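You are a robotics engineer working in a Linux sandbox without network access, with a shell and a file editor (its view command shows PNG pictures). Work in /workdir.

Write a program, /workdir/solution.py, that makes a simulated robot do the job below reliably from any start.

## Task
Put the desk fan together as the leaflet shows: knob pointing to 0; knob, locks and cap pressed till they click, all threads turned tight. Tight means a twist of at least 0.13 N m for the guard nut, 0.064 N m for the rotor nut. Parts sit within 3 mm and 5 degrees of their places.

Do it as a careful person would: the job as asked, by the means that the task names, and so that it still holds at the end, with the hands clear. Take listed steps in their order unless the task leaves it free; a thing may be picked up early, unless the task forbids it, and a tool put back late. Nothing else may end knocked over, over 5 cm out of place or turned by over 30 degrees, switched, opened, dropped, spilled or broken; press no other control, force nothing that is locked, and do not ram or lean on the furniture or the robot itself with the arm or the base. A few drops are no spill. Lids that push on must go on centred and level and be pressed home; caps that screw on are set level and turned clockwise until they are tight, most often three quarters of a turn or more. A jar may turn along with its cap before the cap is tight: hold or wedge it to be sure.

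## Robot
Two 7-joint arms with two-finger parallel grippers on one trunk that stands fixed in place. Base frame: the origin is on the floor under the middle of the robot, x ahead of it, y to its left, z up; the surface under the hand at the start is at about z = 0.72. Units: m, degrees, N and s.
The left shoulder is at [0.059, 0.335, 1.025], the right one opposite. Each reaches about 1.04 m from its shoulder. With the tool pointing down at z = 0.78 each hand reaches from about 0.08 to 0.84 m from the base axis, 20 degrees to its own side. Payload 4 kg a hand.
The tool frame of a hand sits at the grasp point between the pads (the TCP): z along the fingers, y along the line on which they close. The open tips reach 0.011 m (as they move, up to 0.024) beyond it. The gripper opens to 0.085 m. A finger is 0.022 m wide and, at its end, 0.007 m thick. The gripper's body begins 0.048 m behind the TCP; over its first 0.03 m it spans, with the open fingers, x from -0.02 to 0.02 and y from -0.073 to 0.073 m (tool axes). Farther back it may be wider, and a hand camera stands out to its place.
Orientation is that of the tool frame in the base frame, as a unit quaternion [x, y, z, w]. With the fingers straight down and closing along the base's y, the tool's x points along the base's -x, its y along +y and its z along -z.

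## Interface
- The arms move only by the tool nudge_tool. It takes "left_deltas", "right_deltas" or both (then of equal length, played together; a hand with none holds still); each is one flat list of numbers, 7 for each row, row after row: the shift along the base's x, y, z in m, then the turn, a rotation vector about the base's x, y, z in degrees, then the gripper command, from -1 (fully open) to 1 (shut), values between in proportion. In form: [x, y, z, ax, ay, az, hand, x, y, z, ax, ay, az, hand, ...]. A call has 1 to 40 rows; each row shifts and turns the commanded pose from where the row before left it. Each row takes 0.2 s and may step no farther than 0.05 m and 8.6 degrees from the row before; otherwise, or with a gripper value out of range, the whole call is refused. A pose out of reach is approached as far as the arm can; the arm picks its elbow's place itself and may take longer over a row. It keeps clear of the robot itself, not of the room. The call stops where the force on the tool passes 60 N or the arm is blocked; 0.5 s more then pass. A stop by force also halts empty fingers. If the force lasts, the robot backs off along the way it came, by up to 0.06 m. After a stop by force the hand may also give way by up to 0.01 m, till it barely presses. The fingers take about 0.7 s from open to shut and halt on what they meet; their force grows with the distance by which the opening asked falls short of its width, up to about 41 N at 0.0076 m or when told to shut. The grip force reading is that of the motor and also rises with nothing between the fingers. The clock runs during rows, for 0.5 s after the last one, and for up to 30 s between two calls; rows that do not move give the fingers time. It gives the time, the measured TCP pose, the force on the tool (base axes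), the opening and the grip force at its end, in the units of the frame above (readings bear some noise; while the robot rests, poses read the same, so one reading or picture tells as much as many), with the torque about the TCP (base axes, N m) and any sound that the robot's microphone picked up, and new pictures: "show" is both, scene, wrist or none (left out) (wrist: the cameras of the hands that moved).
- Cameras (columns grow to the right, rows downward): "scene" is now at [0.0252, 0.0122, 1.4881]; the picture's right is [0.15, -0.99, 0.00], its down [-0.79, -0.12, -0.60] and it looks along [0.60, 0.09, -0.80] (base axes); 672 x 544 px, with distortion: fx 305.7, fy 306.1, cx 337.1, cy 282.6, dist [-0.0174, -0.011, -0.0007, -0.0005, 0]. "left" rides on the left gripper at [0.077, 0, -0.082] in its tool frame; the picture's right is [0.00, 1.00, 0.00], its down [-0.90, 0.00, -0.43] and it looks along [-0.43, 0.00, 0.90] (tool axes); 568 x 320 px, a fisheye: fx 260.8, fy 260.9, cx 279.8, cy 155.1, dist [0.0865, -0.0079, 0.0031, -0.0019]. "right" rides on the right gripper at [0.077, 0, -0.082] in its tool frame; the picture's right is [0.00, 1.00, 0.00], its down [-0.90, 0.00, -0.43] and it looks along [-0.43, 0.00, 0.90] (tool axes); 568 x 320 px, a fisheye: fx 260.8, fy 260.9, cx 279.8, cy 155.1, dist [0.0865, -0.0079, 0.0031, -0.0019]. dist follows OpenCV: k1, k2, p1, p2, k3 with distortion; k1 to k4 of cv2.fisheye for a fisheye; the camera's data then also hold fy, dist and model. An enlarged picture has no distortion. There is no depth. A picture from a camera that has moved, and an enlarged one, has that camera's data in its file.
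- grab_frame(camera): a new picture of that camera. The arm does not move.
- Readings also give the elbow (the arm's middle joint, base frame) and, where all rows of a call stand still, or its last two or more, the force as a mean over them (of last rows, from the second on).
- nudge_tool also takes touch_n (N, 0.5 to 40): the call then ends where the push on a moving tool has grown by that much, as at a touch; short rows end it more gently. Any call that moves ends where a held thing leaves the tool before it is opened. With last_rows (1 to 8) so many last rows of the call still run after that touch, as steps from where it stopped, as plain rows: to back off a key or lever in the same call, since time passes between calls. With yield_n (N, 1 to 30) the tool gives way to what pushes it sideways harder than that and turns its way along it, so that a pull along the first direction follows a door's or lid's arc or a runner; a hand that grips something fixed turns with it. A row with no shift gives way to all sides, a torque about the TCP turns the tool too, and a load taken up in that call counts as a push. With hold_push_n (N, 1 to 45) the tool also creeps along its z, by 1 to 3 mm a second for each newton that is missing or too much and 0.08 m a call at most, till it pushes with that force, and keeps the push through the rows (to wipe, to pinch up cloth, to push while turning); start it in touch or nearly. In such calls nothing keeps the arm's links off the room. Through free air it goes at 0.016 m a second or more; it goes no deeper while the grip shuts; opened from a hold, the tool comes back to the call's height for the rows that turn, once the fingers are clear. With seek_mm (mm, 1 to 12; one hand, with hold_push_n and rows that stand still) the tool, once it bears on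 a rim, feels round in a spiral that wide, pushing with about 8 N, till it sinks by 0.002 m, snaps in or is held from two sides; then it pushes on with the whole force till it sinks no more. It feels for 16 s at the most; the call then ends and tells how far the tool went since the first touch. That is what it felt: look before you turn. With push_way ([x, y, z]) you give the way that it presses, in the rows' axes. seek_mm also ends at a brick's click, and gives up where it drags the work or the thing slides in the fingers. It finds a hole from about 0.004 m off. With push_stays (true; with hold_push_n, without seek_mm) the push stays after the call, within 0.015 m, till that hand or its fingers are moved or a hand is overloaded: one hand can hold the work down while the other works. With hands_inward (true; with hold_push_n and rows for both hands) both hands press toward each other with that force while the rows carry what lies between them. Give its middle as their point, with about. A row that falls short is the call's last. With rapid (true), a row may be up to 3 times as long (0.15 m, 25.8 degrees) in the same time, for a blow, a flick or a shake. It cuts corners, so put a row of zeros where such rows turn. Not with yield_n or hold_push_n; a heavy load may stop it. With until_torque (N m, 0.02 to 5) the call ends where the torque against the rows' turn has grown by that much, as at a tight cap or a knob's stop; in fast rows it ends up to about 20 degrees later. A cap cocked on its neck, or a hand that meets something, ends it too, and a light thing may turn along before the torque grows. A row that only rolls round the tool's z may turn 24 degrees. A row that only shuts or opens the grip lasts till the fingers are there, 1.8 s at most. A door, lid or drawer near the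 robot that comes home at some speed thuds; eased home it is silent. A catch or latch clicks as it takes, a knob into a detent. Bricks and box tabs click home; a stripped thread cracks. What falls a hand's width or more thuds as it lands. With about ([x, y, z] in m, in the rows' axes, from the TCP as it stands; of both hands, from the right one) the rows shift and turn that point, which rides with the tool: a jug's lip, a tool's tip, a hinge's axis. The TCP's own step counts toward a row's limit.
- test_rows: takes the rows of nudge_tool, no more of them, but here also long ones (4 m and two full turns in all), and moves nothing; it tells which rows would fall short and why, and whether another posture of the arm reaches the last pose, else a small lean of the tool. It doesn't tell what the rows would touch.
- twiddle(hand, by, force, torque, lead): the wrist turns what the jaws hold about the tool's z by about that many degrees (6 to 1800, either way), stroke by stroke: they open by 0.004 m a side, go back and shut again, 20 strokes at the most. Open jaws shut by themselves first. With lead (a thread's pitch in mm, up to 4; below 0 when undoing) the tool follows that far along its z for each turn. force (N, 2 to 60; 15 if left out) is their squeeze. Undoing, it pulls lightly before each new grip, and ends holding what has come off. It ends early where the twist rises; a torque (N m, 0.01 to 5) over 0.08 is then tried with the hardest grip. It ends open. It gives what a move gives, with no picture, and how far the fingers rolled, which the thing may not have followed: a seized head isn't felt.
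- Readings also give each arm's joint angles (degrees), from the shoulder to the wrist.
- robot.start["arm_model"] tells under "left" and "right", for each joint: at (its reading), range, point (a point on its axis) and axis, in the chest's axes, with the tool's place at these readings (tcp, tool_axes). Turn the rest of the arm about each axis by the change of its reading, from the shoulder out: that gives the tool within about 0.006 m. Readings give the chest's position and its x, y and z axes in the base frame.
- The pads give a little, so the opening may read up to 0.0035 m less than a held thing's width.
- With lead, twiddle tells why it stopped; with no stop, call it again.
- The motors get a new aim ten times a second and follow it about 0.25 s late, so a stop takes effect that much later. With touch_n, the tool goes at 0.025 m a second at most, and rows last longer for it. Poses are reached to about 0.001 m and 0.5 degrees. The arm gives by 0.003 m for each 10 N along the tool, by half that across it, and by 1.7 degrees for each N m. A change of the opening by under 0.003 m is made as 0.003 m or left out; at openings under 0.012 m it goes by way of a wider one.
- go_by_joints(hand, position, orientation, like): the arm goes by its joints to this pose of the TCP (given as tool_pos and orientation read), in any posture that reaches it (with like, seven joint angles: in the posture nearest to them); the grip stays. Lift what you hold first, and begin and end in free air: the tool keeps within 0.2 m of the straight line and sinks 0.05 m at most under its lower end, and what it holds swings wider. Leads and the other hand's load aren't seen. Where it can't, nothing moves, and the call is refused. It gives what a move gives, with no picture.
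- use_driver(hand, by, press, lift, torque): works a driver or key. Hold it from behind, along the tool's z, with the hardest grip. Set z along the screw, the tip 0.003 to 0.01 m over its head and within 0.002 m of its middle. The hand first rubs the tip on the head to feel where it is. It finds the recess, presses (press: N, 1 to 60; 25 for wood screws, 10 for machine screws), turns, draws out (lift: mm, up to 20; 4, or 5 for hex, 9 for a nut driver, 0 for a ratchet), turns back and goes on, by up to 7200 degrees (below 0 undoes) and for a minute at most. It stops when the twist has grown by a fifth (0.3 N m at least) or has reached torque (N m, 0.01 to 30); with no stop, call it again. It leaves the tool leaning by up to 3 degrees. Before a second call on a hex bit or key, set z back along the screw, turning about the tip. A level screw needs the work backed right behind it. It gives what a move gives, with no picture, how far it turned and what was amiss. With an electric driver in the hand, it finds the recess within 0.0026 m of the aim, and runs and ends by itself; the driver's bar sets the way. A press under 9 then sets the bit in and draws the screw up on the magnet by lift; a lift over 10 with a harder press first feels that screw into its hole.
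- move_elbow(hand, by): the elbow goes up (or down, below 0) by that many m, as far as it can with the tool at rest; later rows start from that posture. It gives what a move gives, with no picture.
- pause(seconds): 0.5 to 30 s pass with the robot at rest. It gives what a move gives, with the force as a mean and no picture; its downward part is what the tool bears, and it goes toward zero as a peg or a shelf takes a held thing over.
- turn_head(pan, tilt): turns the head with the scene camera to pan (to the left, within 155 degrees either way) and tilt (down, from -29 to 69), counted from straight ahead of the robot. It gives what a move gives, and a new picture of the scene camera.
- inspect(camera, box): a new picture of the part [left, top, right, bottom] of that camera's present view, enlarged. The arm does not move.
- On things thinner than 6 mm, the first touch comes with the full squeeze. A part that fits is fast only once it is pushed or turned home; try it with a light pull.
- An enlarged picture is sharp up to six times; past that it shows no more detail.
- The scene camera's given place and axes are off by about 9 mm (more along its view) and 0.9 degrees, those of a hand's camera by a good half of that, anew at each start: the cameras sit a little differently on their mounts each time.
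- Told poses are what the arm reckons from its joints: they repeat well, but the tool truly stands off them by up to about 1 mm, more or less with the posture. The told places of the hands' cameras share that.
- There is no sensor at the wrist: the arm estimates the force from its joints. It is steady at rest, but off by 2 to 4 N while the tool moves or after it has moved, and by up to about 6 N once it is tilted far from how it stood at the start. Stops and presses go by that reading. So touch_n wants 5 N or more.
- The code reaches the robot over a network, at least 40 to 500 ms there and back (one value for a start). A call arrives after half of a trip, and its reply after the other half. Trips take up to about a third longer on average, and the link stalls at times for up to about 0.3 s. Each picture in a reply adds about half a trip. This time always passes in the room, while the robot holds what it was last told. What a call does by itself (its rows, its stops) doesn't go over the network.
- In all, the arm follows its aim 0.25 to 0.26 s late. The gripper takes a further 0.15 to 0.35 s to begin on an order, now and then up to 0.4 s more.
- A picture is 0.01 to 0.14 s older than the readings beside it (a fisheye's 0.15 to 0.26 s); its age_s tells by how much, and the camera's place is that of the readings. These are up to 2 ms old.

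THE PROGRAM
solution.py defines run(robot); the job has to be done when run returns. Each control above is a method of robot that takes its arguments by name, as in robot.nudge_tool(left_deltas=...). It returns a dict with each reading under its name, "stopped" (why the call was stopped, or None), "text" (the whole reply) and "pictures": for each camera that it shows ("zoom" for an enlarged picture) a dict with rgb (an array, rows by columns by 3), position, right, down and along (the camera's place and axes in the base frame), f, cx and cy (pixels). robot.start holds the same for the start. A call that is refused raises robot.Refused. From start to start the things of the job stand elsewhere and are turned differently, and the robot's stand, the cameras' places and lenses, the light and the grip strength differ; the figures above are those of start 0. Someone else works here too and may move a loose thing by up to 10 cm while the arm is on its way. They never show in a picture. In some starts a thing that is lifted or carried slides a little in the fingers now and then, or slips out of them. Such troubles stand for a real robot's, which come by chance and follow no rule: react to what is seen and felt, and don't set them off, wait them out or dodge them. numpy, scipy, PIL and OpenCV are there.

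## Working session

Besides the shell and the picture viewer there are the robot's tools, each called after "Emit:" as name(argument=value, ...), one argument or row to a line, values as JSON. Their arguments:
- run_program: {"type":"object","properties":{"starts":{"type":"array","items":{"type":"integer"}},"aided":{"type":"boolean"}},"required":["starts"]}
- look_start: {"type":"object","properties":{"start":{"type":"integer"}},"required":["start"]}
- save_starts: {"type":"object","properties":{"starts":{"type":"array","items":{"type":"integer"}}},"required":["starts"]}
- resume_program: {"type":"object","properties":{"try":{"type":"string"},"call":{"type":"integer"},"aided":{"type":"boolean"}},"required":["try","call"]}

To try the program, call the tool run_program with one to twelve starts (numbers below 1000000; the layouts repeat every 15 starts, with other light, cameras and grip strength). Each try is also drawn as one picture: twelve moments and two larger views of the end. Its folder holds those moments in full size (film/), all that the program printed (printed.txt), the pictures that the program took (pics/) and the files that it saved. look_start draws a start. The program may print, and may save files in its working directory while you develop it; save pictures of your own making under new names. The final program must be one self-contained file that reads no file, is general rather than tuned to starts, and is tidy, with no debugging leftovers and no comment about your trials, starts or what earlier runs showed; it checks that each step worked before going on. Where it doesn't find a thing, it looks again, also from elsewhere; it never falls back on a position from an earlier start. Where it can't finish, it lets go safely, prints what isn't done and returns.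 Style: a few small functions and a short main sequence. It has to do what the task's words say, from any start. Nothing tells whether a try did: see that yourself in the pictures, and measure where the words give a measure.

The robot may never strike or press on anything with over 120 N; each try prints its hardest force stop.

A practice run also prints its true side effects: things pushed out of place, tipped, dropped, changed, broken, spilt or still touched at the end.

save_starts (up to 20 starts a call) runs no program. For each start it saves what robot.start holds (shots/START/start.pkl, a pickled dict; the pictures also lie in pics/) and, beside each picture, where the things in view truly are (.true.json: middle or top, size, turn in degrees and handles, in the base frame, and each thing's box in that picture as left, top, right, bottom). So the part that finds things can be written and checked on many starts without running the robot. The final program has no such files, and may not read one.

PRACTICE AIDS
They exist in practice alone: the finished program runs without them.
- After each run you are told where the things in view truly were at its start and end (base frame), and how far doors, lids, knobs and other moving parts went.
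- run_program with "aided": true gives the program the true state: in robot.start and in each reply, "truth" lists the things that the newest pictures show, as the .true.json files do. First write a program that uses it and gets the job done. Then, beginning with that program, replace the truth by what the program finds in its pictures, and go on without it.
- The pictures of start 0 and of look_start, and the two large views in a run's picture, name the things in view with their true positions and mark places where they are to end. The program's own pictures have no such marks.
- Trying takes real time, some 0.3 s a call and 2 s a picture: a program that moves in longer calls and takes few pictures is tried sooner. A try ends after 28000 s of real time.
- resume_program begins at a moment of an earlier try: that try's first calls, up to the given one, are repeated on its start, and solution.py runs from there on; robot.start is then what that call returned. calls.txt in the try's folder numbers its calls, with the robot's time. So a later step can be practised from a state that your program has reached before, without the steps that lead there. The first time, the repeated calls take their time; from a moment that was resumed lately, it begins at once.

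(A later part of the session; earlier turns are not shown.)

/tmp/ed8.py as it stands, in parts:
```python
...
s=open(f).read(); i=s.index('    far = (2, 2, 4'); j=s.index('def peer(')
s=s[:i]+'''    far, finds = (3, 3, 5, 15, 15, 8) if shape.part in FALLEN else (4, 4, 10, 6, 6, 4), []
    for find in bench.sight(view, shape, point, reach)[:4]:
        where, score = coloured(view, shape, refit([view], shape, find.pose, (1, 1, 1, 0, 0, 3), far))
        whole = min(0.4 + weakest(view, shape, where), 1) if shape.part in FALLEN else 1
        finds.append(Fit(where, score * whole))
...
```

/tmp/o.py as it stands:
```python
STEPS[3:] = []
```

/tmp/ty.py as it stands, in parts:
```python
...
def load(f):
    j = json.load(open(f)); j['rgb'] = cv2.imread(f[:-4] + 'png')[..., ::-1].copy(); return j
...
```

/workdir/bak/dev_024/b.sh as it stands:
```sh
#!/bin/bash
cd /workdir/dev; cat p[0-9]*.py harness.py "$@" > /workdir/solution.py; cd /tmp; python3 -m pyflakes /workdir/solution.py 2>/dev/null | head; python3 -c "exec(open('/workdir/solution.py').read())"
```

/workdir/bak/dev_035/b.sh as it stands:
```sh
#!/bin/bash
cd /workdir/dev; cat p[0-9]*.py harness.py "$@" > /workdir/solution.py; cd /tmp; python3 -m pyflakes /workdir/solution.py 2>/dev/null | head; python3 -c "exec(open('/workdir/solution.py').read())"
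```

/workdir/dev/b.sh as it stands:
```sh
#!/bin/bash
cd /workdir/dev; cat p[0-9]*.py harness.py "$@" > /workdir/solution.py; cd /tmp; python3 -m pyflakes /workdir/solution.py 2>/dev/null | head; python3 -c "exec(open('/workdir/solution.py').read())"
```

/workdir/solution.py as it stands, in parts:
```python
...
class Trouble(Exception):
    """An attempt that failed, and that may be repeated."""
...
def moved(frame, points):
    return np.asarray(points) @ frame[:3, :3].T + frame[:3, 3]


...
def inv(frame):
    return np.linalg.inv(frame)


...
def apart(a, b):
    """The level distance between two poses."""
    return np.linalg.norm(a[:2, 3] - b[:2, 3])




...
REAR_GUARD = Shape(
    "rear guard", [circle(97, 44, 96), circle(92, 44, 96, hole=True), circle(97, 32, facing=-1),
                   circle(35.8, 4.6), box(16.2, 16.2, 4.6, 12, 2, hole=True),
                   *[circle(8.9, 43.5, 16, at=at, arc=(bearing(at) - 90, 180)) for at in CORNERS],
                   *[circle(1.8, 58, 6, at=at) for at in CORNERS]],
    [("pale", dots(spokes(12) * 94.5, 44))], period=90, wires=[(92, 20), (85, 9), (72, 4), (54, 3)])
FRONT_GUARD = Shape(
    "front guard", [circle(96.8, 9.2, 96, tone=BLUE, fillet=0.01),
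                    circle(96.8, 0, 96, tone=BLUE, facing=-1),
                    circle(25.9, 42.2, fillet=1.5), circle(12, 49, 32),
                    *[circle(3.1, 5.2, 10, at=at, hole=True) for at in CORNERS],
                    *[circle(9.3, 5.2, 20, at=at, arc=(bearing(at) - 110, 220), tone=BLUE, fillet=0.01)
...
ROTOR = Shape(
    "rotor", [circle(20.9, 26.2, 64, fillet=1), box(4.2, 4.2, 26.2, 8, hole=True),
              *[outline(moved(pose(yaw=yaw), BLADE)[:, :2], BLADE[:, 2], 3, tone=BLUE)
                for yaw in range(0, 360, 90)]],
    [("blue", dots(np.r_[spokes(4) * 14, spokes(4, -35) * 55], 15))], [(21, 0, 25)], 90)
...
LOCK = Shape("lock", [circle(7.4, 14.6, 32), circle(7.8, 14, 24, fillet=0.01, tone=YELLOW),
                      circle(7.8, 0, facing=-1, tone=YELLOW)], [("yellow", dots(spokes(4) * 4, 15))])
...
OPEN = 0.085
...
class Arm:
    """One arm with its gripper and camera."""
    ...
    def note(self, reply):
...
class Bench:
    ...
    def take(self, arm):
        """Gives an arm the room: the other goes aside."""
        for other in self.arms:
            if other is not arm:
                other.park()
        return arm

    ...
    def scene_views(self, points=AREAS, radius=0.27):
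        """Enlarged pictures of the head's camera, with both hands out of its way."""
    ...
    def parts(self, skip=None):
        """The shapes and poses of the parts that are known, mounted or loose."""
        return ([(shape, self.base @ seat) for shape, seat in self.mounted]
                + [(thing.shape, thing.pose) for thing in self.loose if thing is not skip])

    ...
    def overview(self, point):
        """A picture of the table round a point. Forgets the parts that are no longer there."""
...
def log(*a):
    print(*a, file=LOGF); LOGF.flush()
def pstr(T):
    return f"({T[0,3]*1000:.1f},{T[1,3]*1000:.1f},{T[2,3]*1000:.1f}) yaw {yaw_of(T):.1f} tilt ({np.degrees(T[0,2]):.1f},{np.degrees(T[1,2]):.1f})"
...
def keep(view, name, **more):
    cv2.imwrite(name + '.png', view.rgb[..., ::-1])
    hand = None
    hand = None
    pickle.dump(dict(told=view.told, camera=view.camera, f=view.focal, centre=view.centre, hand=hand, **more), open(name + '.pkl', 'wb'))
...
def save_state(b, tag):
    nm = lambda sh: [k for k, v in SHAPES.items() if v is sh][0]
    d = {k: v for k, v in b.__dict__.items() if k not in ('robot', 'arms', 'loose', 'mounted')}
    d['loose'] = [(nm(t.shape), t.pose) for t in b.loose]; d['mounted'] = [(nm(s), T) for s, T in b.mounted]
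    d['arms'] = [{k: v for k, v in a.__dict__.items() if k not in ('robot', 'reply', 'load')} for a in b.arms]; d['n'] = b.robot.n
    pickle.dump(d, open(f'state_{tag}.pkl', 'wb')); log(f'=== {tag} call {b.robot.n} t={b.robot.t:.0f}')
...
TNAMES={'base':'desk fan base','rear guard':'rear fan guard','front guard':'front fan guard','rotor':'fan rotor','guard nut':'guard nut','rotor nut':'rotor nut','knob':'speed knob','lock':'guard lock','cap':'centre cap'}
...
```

```bash
cd /workdir/dev; cat e_drop.py; cat off.py | head -40; cat crop.py; cat ed.py; nproc; sed -n '/=== s8/,$p' /workdir/runs/037_start107/log.txt | grep -v '^fit' | sed -n '/=== s9/,$p' | cut -c1-160 | head -20
```

```text
def drop_one(bench, shape, rng):
    step = [s for s in STEPS if s.shape is shape][0]
    way = choose(bench, [step]); pick(bench, way); arm = way.arm
    h = rng.uniform(0.02, 0.14)
    to = unit((bench.base @ way.seat - arm.tool)[:2, 3]) * rng.uniform(0, 0.05) * (h > 0.07)
    arm.move(pose([*to, h]) @ arm.tool, 0.02)
    arm.opening = way.opening
    arm.load, arm.spill = None, arm.tool @ inv(arm.load.hold)
    arm.play([[*to / 5, 0.015, 0, 0, 4]] * 4)
    arm.play([[0] * 6] * 5)
    raise Trouble('dropped on purpose')

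def mend(bench, shape, flag, rng):
    if flag: flag.pop(); drop_one(bench, shape, rng)
    stand_up(bench, shape)

def true_of(bench, shape):
    bench.take(None); bench.robot.grab_frame(camera='scene')
    return [(t['centre'], t.get('tilt')) for t in bench.robot.truth if t['name'] == TNAMES[shape.name] and (t.get('tilt') or shape is not LOCK)]

def run(robot):
    bench = resume(robot); rng = np.random.default_rng(SEED)
    for shape in ORDER:
        n = bench.robot.n; log('=== drop', shape.name)
        try: insist(bench, mend, shape, [1], rng); res = 'ok'
        except Lost as e: res = f'LOST {e}'; let_go(bench)
        print(shape.name, res, n, bench.robot.n, true_of(bench, shape))
        if res != 'ok': ORDER[:] = [s if s is not shape else CAP if shape is not CAP else LOCK for s in ORDER]
import numpy as np, cv2, pickle, glob, json
from scipy.spatial.transform import Rotation as Rot
from scipy.optimize import least_squares
np.set_printoptions(precision=4, suppress=True, linewidth=200)
class V:
    def __init__(s, fn, cal=np.zeros(6)):
        d=pickle.load(open(fn+'.pkl','rb')); s.d=d; s.name=fn.split('/')[-1]
        s.rgb=cv2.imread(fn+'.png')[...,::-1].copy()
        s.R0=Rot.from_matrix(np.array([d['right'],d['down'],d['along']]).T).as_matrix(); s.c0=np.array(d['position'])
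        s.f,s.cx,s.cy=d['f'],d['cx'],d['cy']; s.set(cal)
    def set(s,cal):
        s.R=s.R0@Rot.from_rotvec(cal[3:6]).as_matrix(); s.c=s.c0+s.R0@cal[:3]
    def ray(s,uv):
        uv=np.atleast_2d(uv); d=np.c_[(uv[:,0]-s.cx)/s.f,(uv[:,1]-s.cy)/s.f,np.ones(len(uv))]@s.R.T
        return d/np.linalg.norm(d,axis=1)[:,None]
    def proj(s,P):
        q=(np.asarray(P)-s.c)@s.R
        return np.stack([q[...,0]/q[...,2]*s.f+s.cx,q[...,1]/q[...,2]*s.f+s.cy],-1)
    def onz(s,uv,z):
        d=s.ray(uv); return s.c+d*((z-s.c[2])/d[:,2])[:,None]
    def ortho(s,c,z,half,res=0.00025,yaw=0):
        n=int(2*half/res); g=(np.arange(n)-(n-1)/2)*res
        X,Y=np.meshgrid(g,-g); a=np.radians(yaw)
        P=np.stack([c[0]+X*np.cos(a)-Y*np.sin(a),c[1]+X*np.sin(a)+Y*np.cos(a),X*0+z],-1)
        uv=s.proj(P).astype(np.float32); return cv2.remap(s.rgb,uv[...,0],uv[...,1],cv2.INTER_CUBIC)
def calib(vs, verbose=True):
    sift=cv2.SIFT_create(contrastThreshold=0.01)
    K=[]
    for v in vs:
        g=cv2.cvtColor(v.rgb,cv2.COLOR_RGB2GRAY)
        k,d=sift.detectAndCompute(g,None); K.append((np.array([x.pt for x in k])-0.25,d,np.array([x.size for x in k])))
    M=[]
    for i in range(len(vs)):
        for j in range(i):
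            m=cv2.BFMatcher().knnMatch(K[i][1],K[j][1],k=2)
            m=np.array([(a.queryIdx,a.trainIdx) for a,b in m if a.distance<0.7*b.distance]).reshape(-1,2)
            if len(m): M.append((i,j,K[i][0][m[:,0]],K[j][0][m[:,1]]))
    def res(x,full=False):
        for v in vs: v.set(x)
        out=[];Z=[]
import cv2,glob,sys,numpy as np
ims=[]
for p in sys.argv[1:]:
    f=sorted(glob.glob(p+'*jpg'))[0]; im=cv2.imread(f); n=f.split('/')[-1][1:5]; d=f[:f.rfind('/')+1]
    raw=cv2.imread(f'{d}v{n}.png'); r=(im[...,2].astype(int)-im[...,1]>150)&(im[...,0]<60); r[-25:]=0; y,x=np.nonzero(r)
    h=max(int(max(np.ptp(np.percentile(x,[2,98])),np.ptp(np.percentile(y,[2,98])))*0.65),60); h=min(h,284); cy,cx=(int(np.clip(np.median(a),h,568-h)) for a in (y,x))
    ims.append(np.vstack([cv2.resize(a[cy-h:cy+h,cx-h:cx+h],(280,280),interpolation=cv2.INTER_CUBIC) for a in (raw,im)]))
cv2.imwrite('/tmp/m.png',np.hstack(ims))
def sub(fn, a, b, n=1):
    s=open(fn).read(); assert a in s, (fn,a); open(fn,'w').write(s.replace(a,b) if n==0 else s.replace(a,b,n))
2
=== s9 call 483 t=1233
plan cap cost 0.41 right open 56 lean 20 roll -7 6 strain 0.00 0.00 room 14.7 2.7 seat yaw -45 at (807.5,-248.9,724.0) yaw -0.0 tilt (0.0,0.0)
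  #484 1238s nudge r  p=[800.2,-248.0,970.1] h=0.2 F=[-1.7,0.5,0.7] T=[0.02,-0.23,-0.01] w=56.3 g=0.0 q=[5,51,-7,44,8,65,-10]
  #485 1240s nudge r  p=[799.8,-248.9,821.7] h=-0.2 F=[-0.5,1.7,-0.2] T=[-0.15,-0.24,-0.12] w=56.3 g=0.0 q=[4,58,-7,58,12,44,-14]
  #487 1242s nudge r  p=[798.6,-249.1,821.9] h=0.2 F=[-0.6,0.4,-0.1] T=[0.06,-0.24,-0.02] w=56.3 g=0.0 q=[4,58,-7,58,12,44,-14]
  #488 1246s nudge r {'touch_n': 8} p=[798.4,-249.7,769.9] h=-0.1 F=[-0.5,1.4,0.1] T=[-0.23,-0.15,0.01] w=56.3 g=0.1 q=[5,62,-6,60,12,40,-15]
  #489 1248s nudge r {'touch_n': 7} p=[799.2,-249.3,750.7] h=-0.1 F=[-0.9,0.3,0.8] T=[-0.05,-0.26,0.08] w=56.3 g=0.1 q=[5,64,-6,60,12,38,-15]
  #491 1250s nudge r  p=[799.4,-249.2,751.2] h=-0.2 F=[-1.0,0.3,0.8] T=[-0.03,-0.26,0.11] w=41.3 g=40.3 q=[5,64,-6,60,12,38,-15]
  #492 1252s nudge r  p=[798.7,-249.3,781.3] h=-0.2 F=[-0.8,0.4,-0.7] T=[-0.06,-0.31,-0.06] w=41.3 g=40.1 q=[5,61,-6,59,12,41,-14]
  #494 1256s nudge r  p=[798.9,-249.3,981.0] h=-0.1 F=[-1.6,0.5,-0.7] T=[0.03,-0.51,-0.02] w=41.3 g=40.6 q=[5,51,-7,43,9,67,-11]
  #495 1260s nudge r  p=[513.7,4.0,981.8] h=42.6 F=[-1.1,1.0,-0.6] T=[-0.09,-0.38,-0.01] w=41.3 g=40.0 q=[18,26,-24,91,12,44,-3]
  #498 1262s nudge r  p=[529.3,16.0,950.6] h=42.0 F=[0.3,0.2,0.4] T=[-0.01,-0.07,0.05] w=28.2 g=1.8 q=[21,31,-22,90,14,41,-5] stopped in row 4 (right hand): the
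TROUBLE the part slipped out of the fingers 498
  #499 1263s nudge l  p=[380.1,499.7,1039.8] h=29.8 F=[1.0,0.1,0.8] T=[0.04,0.15,0.01] w=84.8 g=0.1 q=[-33,9,-6,98,1,73,-3]
  #500 1265s nudge r  p=[529.3,16.1,950.7] h=42.1 F=[0.2,0.6,0.9] T=[-0.13,-0.1,0.1] w=35.8 g=0.1 q=[21,30,-22,90,15,41,-5]
  #501 1266s nudge r  p=[529.1,16.0,970.4] h=42.0 F=[-0.4,2.3,0.1] T=[-0.48,-0.05,-0.05] w=35.8 g=0.1 q=[20,29,-22,88,14,44,-4]
  #502 1270s nudge r  p=[380.0,-499.9,1039.4] h=-30.0 F=[0.3,1.9,0.9] T=[-0.02,-0.02,0.08] w=35.8 g=0.0 q=[-21,8,9,99,-2,73,0]
  #503 1271s go_by r {'hand': 'right','position': [0.38,-0.5,1.04],'like': [-10,10,-25,100,5,70,0],'orientation': [0.9659258262890682,-0.2588190451025207,-1.584
  #504 1275s nudge l  p=[507.2,39.0,1081.5] h=-33.3 F=[-0.9,0.7,1.3] T=[-0.06,0.03,0.02] w=84.8 g=0.1 q=[6,17,-36,89,15,53,-11]
fan front guard (535.8,21.3,864.0) yaw -2.7 tilt (0.0,0.0) 0.71
```

```bash
cd /workdir/dev; cat > e_way.py <<'EOF'

# drops parts on the way to the fan (practice only)
RNG2 = np.random.default_rng()
_move = Arm.move
def _mv(s, goal, step=0.035, **o):
    sh = s.load.shape if s.load else None
    if CARRY[0] and DROPS.get(sh, 0) > 0 and apart(s.tool, goal) > 0.06 and goal[2, 3] > 0.85:
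        DROPS[sh] -= 1
        path = s.path(s.tool, goal, step)
        back = RNG2.uniform(*BACK.get(sh, (0, 0.08)))
        k = min([i for i, p in enumerate(path) if apart(p, goal) <= back] + [len(path) - 1])
        k = max(k - 2, 1)
        rows = [[*(b - a)[:3, 3], *Rotation.from_matrix((b @ inv(a))[:3, :3]).as_rotvec(degrees=True), 1.0 if i < k else 1 - 2 * (s.load.width + 0.008) / OPEN]
                for i, (a, b) in enumerate(zip(path, path[1:]))][:k + 4][:37]
        rows += [[0] * 6 + [1 - 2 * (s.load.width + 0.008) / OPEN]] * 3
        hold, s.opening = s.load.hold, s.load.width + 0.008
        s.load = None
        s.note(s.robot.nudge_tool(**{f"{s.side}_deltas": [float(v) for r in rows for v in r]}))
        s.spill = s.tool @ inv(hold)
        log('=== drop', sh.name, f'back {back*1000:.0f}', pstr(s.spill))
        DROPPED.append(sh)
        raise Trouble('dropped on purpose')
    return _move(s, goal, step, **o)
Arm.move = _mv
CARRY, DROPPED = [0], []
_ss = sight_seat
def sight_seat(*a):
    CARRY[0] = 1
    try: return _ss(*a)
    finally: CARRY[0] = 0
_la = look_again
class Enough(BaseException): pass
def look_again(bench):
    _la(bench)
    if DROPPED:
        sh = DROPPED.pop()
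        bench.take(None); bench.robot.grab_frame(camera='scene')
        save_state(bench, f'drop{bench.robot.n}')
        if bench.robot.truth:
            ts = [t for t in bench.robot.truth if t['name'] == TNAMES[sh.name]]
            if sh is LOCK: ts = [t for t in ts if all(np.linalg.norm(t['centre'][:2] - w[:2, 3]) > 0.008 for s_, w in bench.parts() if s_ is LOCK)]
            out = [(np.round(moved(inv(bench.base), t['centre']) * 1000).astype(int).tolist(), t.get('tilt')) for t in ts]
            print('DROP', sh.name, bench.robot.n, out); log('DROP', sh.name, out, ts)
            if STOP and ts and ((ts[0].get('tilt') or 0) > 10 or ts[0]['centre'][2] > 0.78):
                for p in (ts[0]['centre'], ts[0]['centre'] + np.array([0.06, -0.06, 0]), bench.doubts[0][:3, 3]):
                    bench.overview(p)
                for i, v in enumerate(bench.scene_views()): keep(v, f'scene{i}')
                raise Enough
_run = run
def run(robot):
    try: _run(robot)
    except Enough: pass
BACK = {REAR_GUARD: (0, 0.16), FRONT_GUARD: (0, 0.2), ROTOR: (0, 0.17)}
STOP = True
EOF
echo 'DROPS={REAR_GUARD:3}' > /tmp/o.py; ./b.sh e_way.py /tmp/o.py; cp /workdir/solution.py /tmp/x.py; echo ok
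```

```text
ok
```

Emit:
run_program(
  starts=[300,301,302,303,304,305],
  aided=true,
)

```text
start 300: the program ran to its end; ended at 331 s after 176 calls; force stops 0; side effects: df rear on the floor; picture: runs/041_start300/film.png
truly, at the start (base frame, m): desk fan base middle [0.557, 0.124, 0.798], turned -91.0 degrees; rear fan guard middle [0.486, 0.361, 0.753], turned -86.0 degrees; fan rotor middle [0.681, 0.409, 0.737], turned -41.0 degrees; front fan guard middle [0.502, -0.17, 0.748], turned -90.0 degrees; speed knob middle [0.725, -0.125, 0.732], turned -90.0 degrees; guard nut middle [0.644, 0.283, 0.731], turned -86.0 degrees; rotor nut middle [0.719, 0.288, 0.732], turned -86.0 degrees; guard lock middle [0.625, -0.089, 0.731], turned -94.0 degrees; guard lock middle [0.644, -0.198, 0.731], turned -29.0 degrees; guard lock middle [0.687, -0.278, 0.731], turned -84.0 degrees; guard lock middle [0.629, -0.248, 0.731], turned 120.0 degrees; centre cap middle [0.744, -0.213, 0.73], turned 90.0 degrees; guard draining tray middle [0.59, -0.17, 0.726], turned -90.0 degrees; rotor draining tray middle [0.574, 0.367, 0.726], turned -86.0 degrees
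truly, at the end (base frame, m): desk fan base middle [0.557, 0.125, 0.798], turned -91.0 degrees; rear fan guard middle [-0.02, 0.769, 0.029], turned 30.0 degrees; fan rotor middle [0.681, 0.409, 0.737], turned -42.0 degrees; front fan guard middle [0.502, -0.17, 0.748], turned -90.0 degrees; speed knob middle [0.475, 0.126, 0.757], turned -92.0 degrees; guard nut middle [0.644, 0.284, 0.731], turned -87.0 degrees; rotor nut middle [0.718, 0.288, 0.732], turned -87.0 degrees; guard lock middle [0.625, -0.089, 0.731], turned -94.0 degrees; guard lock middle [0.644, -0.198, 0.731], turned -29.0 degrees; guard lock middle [0.687, -0.278, 0.731], turned -84.0 degrees; guard lock middle [0.629, -0.248, 0.731], turned 120.0 degrees; centre cap middle [0.744, -0.213, 0.73], turned 90.0 degrees; cabinet top panel middle [0.484, -0.715, 0.74], turned -94.0 degrees; rotor draining tray middle [0.573, 0.369, 0.726], turned -87.0 degrees; right pink door pivot pin middle [0.658, 0.799, 0.866], slid to -0.0 (shut 0.0, open 0.008)
truly, parts that move: right pink door pivot pin slides from 0 (shut) to 8 (open) mm: -0 at the start, -0 to -0 on the way, -0 at the end; left orange cabinet door turns from 0 (shut) to 150 (open) degrees: 0 at the start, 0 to 0 on the way, 0 at the end; left teal door pivot pin slides from 0 (shut) to 8 (open) mm: -0 at the start, -0 to -0 on the way, -0 at the end; left pink door pivot pin slides from 0 (shut) to 8 (open) mm: -0 at the start, -0 to -0 on the way, -0 at the end
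DROP rear guard 128 [([-632, -630, -691], 0)]
Giving up: the rear guard is nowhere to be seen. Not done: rear guard, guard nut, rotor, rotor nut, front guard, lock, lock, lock, lock, cap

start 301: the program ran to its end; ended at 403 s after 184 calls; force stops 0; side effects: none; picture: runs/041_start301/film.png
truly, at the start (base frame, m): desk fan base middle [0.589, 0.054, 0.798], turned -3.0 degrees; rear fan guard middle [0.55, 0.314, 0.753], turned -92.0 degrees; fan rotor middle [0.749, 0.343, 0.737], turned -47.0 degrees; front fan guard middle [0.549, -0.222, 0.748], turned -90.0 degrees; speed knob middle [0.747, -0.13, 0.732], turned -52.0 degrees; guard nut middle [0.701, 0.222, 0.731], turned -92.0 degrees; rotor nut middle [0.776, 0.219, 0.732], turned -92.0 degrees; guard lock middle [0.636, -0.356, 0.727], turned 145.0 degrees; guard lock middle [0.731, -0.203, 0.731], turned -10.0 degrees; guard lock middle [0.697, -0.248, 0.731], turned -90.0 degrees; guard lock middle [0.694, -0.283, 0.731], turned 47.0 degrees; centre cap middle [0.778, -0.296, 0.73], turned -150.0 degrees; guard draining tray middle [0.637, -0.221, 0.726], turned -90.0 degrees; rotor draining tray middle [0.638, 0.312, 0.726], turned -92.0 degrees
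truly, at the end (base frame, m): desk fan base middle [0.589, 0.054, 0.798], turned -3.0 degrees; rear fan guard middle [0.456, 0.128, 0.78], turned -85.0 degrees; fan rotor middle [0.749, 0.343, 0.737], turned -47.0 degrees; front fan guard middle [0.549, -0.222, 0.748], turned -90.0 degrees; speed knob middle [0.585, -0.028, 0.757], turned -3.0 degrees; guard nut middle [0.701, 0.222, 0.731], turned -92.0 degrees; rotor nut middle [0.776, 0.22, 0.732], turned -92.0 degrees; guard lock middle [0.636, -0.356, 0.727], turned 145.0 degrees; guard lock middle [0.731, -0.203, 0.731], turned -10.0 degrees; guard lock middle [0.697, -0.248, 0.731], turned -90.0 degrees; guard lock middle [0.694, -0.283, 0.731], turned 47.0 degrees; centre cap middle [0.778, -0.296, 0.73], turned -150.0 degrees; cabinet top panel middle [0.534, -0.765, 0.74], turned -94.0 degrees; right pink door pivot pin middle [0.708, 0.749, 0.866], slid to -0.0 (shut 0.0, open 0.008); rotor draining tray middle [0.638, 0.312, 0.726], turned -92.0 degrees
truly, parts that move: right pink door pivot pin slides from 0 (shut) to 8 (open) mm: -0 at the start, -0 to -0 on the way, -0 at the end; right orange cabinet door turns from 0 (shut) to 150 (open) degrees: 0 at the start, 0 to 0 on the way, 0 at the end
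Trying again: the knob is not where it was.
Trying again: the part slipped out of the fingers.
DROP rear guard 172 [([-137, 27, 60], 30)]

start 302: the program ran to its end; ended at 309 s after 173 calls; force stops 0; side effects: df rear on the floor; picture: runs/041_start302/film.png
truly, at the start (base frame, m): desk fan base middle [0.575, 0.019, 0.798], turned 89.0 degrees; rear fan guard middle [0.528, 0.311, 0.753], turned -88.0 degrees; fan rotor middle [0.724, 0.354, 0.737], turned -43.0 degrees; front fan guard middle [0.552, -0.237, 0.748], turned -87.0 degrees; speed knob middle [0.787, -0.147, 0.732], turned -77.0 degrees; guard nut middle [0.685, 0.229, 0.731], turned -88.0 degrees; rotor nut middle [0.759, 0.232, 0.732], turned -88.0 degrees; guard lock middle [0.74, -0.218, 0.731], turned 35.0 degrees; guard lock middle [0.679, -0.172, 0.731], turned -73.0 degrees; guard lock middle [0.671, -0.228, 0.731], turned 4.0 degrees; guard lock middle [0.731, -0.163, 0.731], turned 162.0 degrees; centre cap middle [0.808, -0.249, 0.73], turned -50.0 degrees; guard draining tray middle [0.64, -0.231, 0.726], turned -87.0 degrees; rotor draining tray middle [0.616, 0.314, 0.726], turned -88.0 degrees
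truly, at the end (base frame, m): desk fan base middle [0.575, 0.019, 0.798], turned 90.0 degrees; rear fan guard middle [0.27, 0.047, 0.052], turned -117.0 degrees; fan rotor middle [0.725, 0.357, 0.737], turned -44.0 degrees; front fan guard middle [0.552, -0.237, 0.748], turned -87.0 degrees; speed knob middle [0.657, 0.019, 0.757], turned 90.0 degrees; guard nut middle [0.682, 0.232, 0.731], turned -89.0 degrees; rotor nut middle [0.757, 0.234, 0.732], turned -89.0 degrees; guard lock middle [0.74, -0.218, 0.731], turned 35.0 degrees; guard lock middle [0.679, -0.172, 0.731], turned -73.0 degrees; guard lock middle [0.671, -0.228, 0.731], turned 4.0 degrees; guard lock middle [0.731, -0.163, 0.731], turned 162.0 degrees; centre cap middle [0.808, -0.249, 0.73], turned -50.0 degrees; cabinet top panel middle [0.534, -0.765, 0.74], turned -94.0 degrees; rotor draining tray middle [0.615, 0.322, 0.726], turned -90.0 degrees; right pink door pivot pin middle [0.708, 0.749, 0.866], slid to -0.0 (shut 0.0, open 0.008)
truly, parts that move: right pink door pivot pin slides from 0 (shut) to 8 (open) mm: -0 at the start, -0 to -0 on the way, -0 at the end; right orange cabinet door turns from 0 (shut) to 150 (open) degrees: 0 at the start, 0 to 0 on the way, 0 at the end
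Trying again: the knob does not sit right.
DROP rear guard 157 [([27, 264, -668], 167)]

start 303: the program ran to its end; ended at 304 s after 167 calls; force stops 0; side effects: none; picture: runs/041_start303/film.png
truly, at the start (base frame, m): desk fan base middle [0.603, 0.0, 0.798], turned 77.0 degrees; rear fan guard middle [0.493, 0.237, 0.753], turned -89.0 degrees; fan rotor middle [0.69, 0.277, 0.737], turned -44.0 degrees; front fan guard middle [0.502, -0.27, 0.748], turned -90.0 degrees; speed knob middle [0.728, -0.194, 0.732], turned -113.0 degrees; guard nut middle [0.648, 0.153, 0.731], turned -89.0 degrees; rotor nut middle [0.723, 0.154, 0.732], turned -89.0 degrees; guard lock middle [0.676, -0.285, 0.731], turned 146.0 degrees; guard lock middle [0.627, -0.246, 0.731], turned -69.0 degrees; guard lock middle [0.629, -0.315, 0.731], turned 8.0 degrees; guard lock middle [0.661, -0.409, 0.727], turned 107.0 degrees; centre cap middle [0.725, -0.31, 0.73], turned -90.0 degrees; rotor draining tray middle [0.581, 0.239, 0.726], turned -89.0 degrees; guard draining tray middle [0.59, -0.27, 0.726], turned -90.0 degrees
truly, at the end (base frame, m): desk fan base middle [0.603, 0.0, 0.798], turned 76.0 degrees; rear fan guard middle [0.418, 0.031, 0.759], turned -122.0 degrees; fan rotor middle [0.69, 0.277, 0.737], turned -44.0 degrees; front fan guard middle [0.502, -0.27, 0.748], turned -90.0 degrees; speed knob middle [0.683, -0.019, 0.757], turned 77.0 degrees; guard nut middle [0.648, 0.153, 0.731], turned -89.0 degrees; rotor nut middle [0.723, 0.154, 0.732], turned -89.0 degrees; guard lock middle [0.676, -0.285, 0.731], turned 146.0 degrees; guard lock middle [0.627, -0.246, 0.731], turned -69.0 degrees; guard lock middle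 [0.629, -0.315, 0.731], turned 8.0 degrees; guard lock middle [0.661, -0.409, 0.727], turned 107.0 degrees; centre cap middle [0.725, -0.31, 0.73], turned -90.0 degrees; right pink door pivot pin middle [0.658, 0.699, 0.866], slid to -0.0 (shut 0.0, open 0.008); right pink door handle screw middle [0.691, 0.683, 0.884], turned to 0.0 degrees (shut 0.0, open 720.0); guard draining tray middle [0.59, -0.27, 0.726], turned -90.0 degrees; cabinet top panel middle [0.484, -0.815, 0.74], turned -94.0 degrees
truly, parts that move: right pink door pivot pin slides from 0 (shut) to 8 (open) mm: -0 at the start, -0 to -0 on the way, -0 at the end; right pink door handle screw turns from 0 (shut) to 720 (open) degrees: 0 at the start, 0 to 0 on the way, 0 at the end; left pink door pivot pin slides from 0 (shut) to 8 (open) mm: -0 at the start, -0 to -0 on the way, -0 at the end
Trying again: the knob does not sit right.
DROP rear guard 153 [([-13, 149, 39], 11)]

start 304: the program ran to its end; ended at 336 s after 181 calls; force stops 0; side effects: df rear on the floor; picture: runs/041_start304/film.png
truly, at the start (base frame, m): desk fan base middle [0.515, 0.123, 0.798], turned -94.0 degrees; rear fan guard middle [0.488, 0.356, 0.753], turned -86.0 degrees; fan rotor middle [0.683, 0.404, 0.737], turned -41.0 degrees; front fan guard middle [0.494, -0.158, 0.748], turned -89.0 degrees; speed knob middle [0.651, -0.061, 0.732], turned -30.0 degrees; guard nut middle [0.646, 0.278, 0.731], turned -86.0 degrees; rotor nut middle [0.721, 0.283, 0.732], turned -86.0 degrees; guard lock middle [0.679, -0.126, 0.731], turned -160.0 degrees; guard lock middle [0.617, -0.192, 0.731], turned -175.0 degrees; guard lock middle [0.671, -0.167, 0.731], turned 136.0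 degrees; guard lock middle [0.625, -0.239, 0.731], turned 136.0 degrees; centre cap middle [0.688, -0.249, 0.73], turned -154.0 degrees; guard draining tray middle [0.582, -0.156, 0.726], turned -89.0 degrees; rotor draining tray middle [0.575, 0.362, 0.726], turned -86.0 degrees; screwdriver middle [0.83, -0.368, 0.731], turned 84.0 degrees
truly, at the end (base frame, m): desk fan base middle [0.515, 0.123, 0.798], turned -94.0 degrees; rear fan guard middle [0.288, 0.197, 0.031], turned 4.0 degrees; fan rotor middle [0.683, 0.404, 0.737], turned -41.0 degrees; front fan guard middle [0.494, -0.158, 0.748], turned -89.0 degrees; speed knob middle [0.433, 0.128, 0.757], turned -94.0 degrees; guard nut middle [0.646, 0.278, 0.731], turned -86.0 degrees; rotor nut middle [0.721, 0.283, 0.732], turned -86.0 degrees; guard lock middle [0.679, -0.126, 0.731], turned -160.0 degrees; guard lock middle [0.617, -0.192, 0.731], turned -175.0 degrees; guard lock middle [0.671, -0.167, 0.731], turned 136.0 degrees; guard lock middle [0.625, -0.239, 0.731], turned 136.0 degrees; centre cap middle [0.688, -0.249, 0.73], turned -154.0 degrees; cabinet top panel middle [0.484, -0.715, 0.74], turned -94.0 degrees; rotor draining tray middle [0.575, 0.362, 0.726], turned -86.0 degrees; right pink door pivot pin middle [0.658, 0.8, 0.866], slid to -0.0 (shut 0.0, open 0.008)
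truly, parts that move: right pink door pivot pin slides from 0 (shut) to 8 (open) mm: -0 at the start, -0 to -0 on the way, -0 at the end; left pink door pivot pin slides from 0 (shut) to 8 (open) mm: -0 at the start, -0 to -0 on the way, -0 at the end; left teal door pivot pin slides from 0 (shut) to 8 (open) mm: -0 at the start, -0 to -0 on the way, -0 at the end
DROP rear guard 133 [([-58, -270, -689], 3)]
Giving up: the rear guard is nowhere to be seen. Not done: rear guard, guard nut, rotor, rotor nut, front guard, lock, lock, lock, lock, cap

start 305: the program ran to its end; ended at 1260 s after 549 calls; force stops 0; side effects: df rear was dropped, not set down; picture: runs/041_start305/film.png
truly, at the start (base frame, m): desk fan base middle [0.585, 0.096, 0.798], turned -32.0 degrees; rear fan guard middle [0.552, 0.37, 0.753], turned -90.0 degrees; fan rotor middle [0.75, 0.405, 0.737], turned -45.0 degrees; front fan guard middle [0.552, -0.17, 0.748], turned -90.0 degrees; speed knob middle [0.771, -0.071, 0.732], turned -45.0 degrees; guard nut middle [0.705, 0.282, 0.731], turned -90.0 degrees; rotor nut middle [0.78, 0.282, 0.732], turned -90.0 degrees; guard lock middle [0.673, -0.093, 0.731], turned -166.0 degrees; guard lock middle [0.756, -0.3, 0.727], turned -129.0 degrees; guard lock middle [0.615, -0.304, 0.727], turned 111.0 degrees; guard lock middle [0.718, -0.133, 0.731], turned -70.0 degrees; centre cap middle [0.796, -0.242, 0.73], turned 153.0 degrees; guard draining tray middle [0.64, -0.17, 0.726], turned -90.0 degrees; rotor draining tray middle [0.64, 0.37, 0.726], turned -90.0 degrees
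truly, at the end (base frame, m): desk fan base middle [0.585, 0.096, 0.798], turned -31.0 degrees; rear fan guard middle [0.606, 0.13, 0.849], turned -122.0 degrees; fan rotor middle [0.606, 0.13, 0.855], turned -122.0 degrees; front fan guard middle [0.605, 0.13, 0.888], turned -32.0 degrees; speed knob middle [0.542, 0.026, 0.757], turned -31.0 degrees; guard nut middle [0.606, 0.13, 0.832], turned 170.0 degrees; rotor nut middle [0.606, 0.13, 0.876], turned -62.0 degrees; guard lock middle [0.71, 0.154, 0.877], turned -125.0 degrees; guard lock middle [0.501, 0.106, 0.877], turned -173.0 degrees; guard lock middle [0.63, 0.026, 0.877], turned 124.0 degrees; guard lock middle [0.581, 0.234, 0.877], turned -87.0 degrees; centre cap middle [0.605, 0.13, 0.913], turned -163.0 degrees; cabinet top panel middle [0.534, -0.715, 0.74], turned -94.0 degrees; rotor draining tray middle [0.64, 0.37, 0.726], turned -90.0 degrees
truly, parts that move: right pink door pivot pin slides from 0 (shut) to 8 (open) mm: -0 at the start, -0 to -0 on the way, -0 at the end; right orange cabinet door turns from 0 (shut) to 150 (open) degrees: 0 at the start, 0 to 0 on the way, 0 at the end; right orange door handle screw turns from 0 (shut) to 720 (open) degrees: 0 at the start, 0 to 0 on the way, 0 at the end
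DROP rear guard 126 [([-170, 115, 36], 5)]
DROP rear guard 147 [([-138, 135, 35], 3)]
DROP rear guard 168 [([-179, 61, 40], 2)]
The fan is put together.
```

```bash
cd /workdir/dev; echo 'DROPS={FRONT_GUARD:3}' > /tmp/o.py; ./b.sh e_way.py /tmp/o.py; echo ok
```

```text
ok
```

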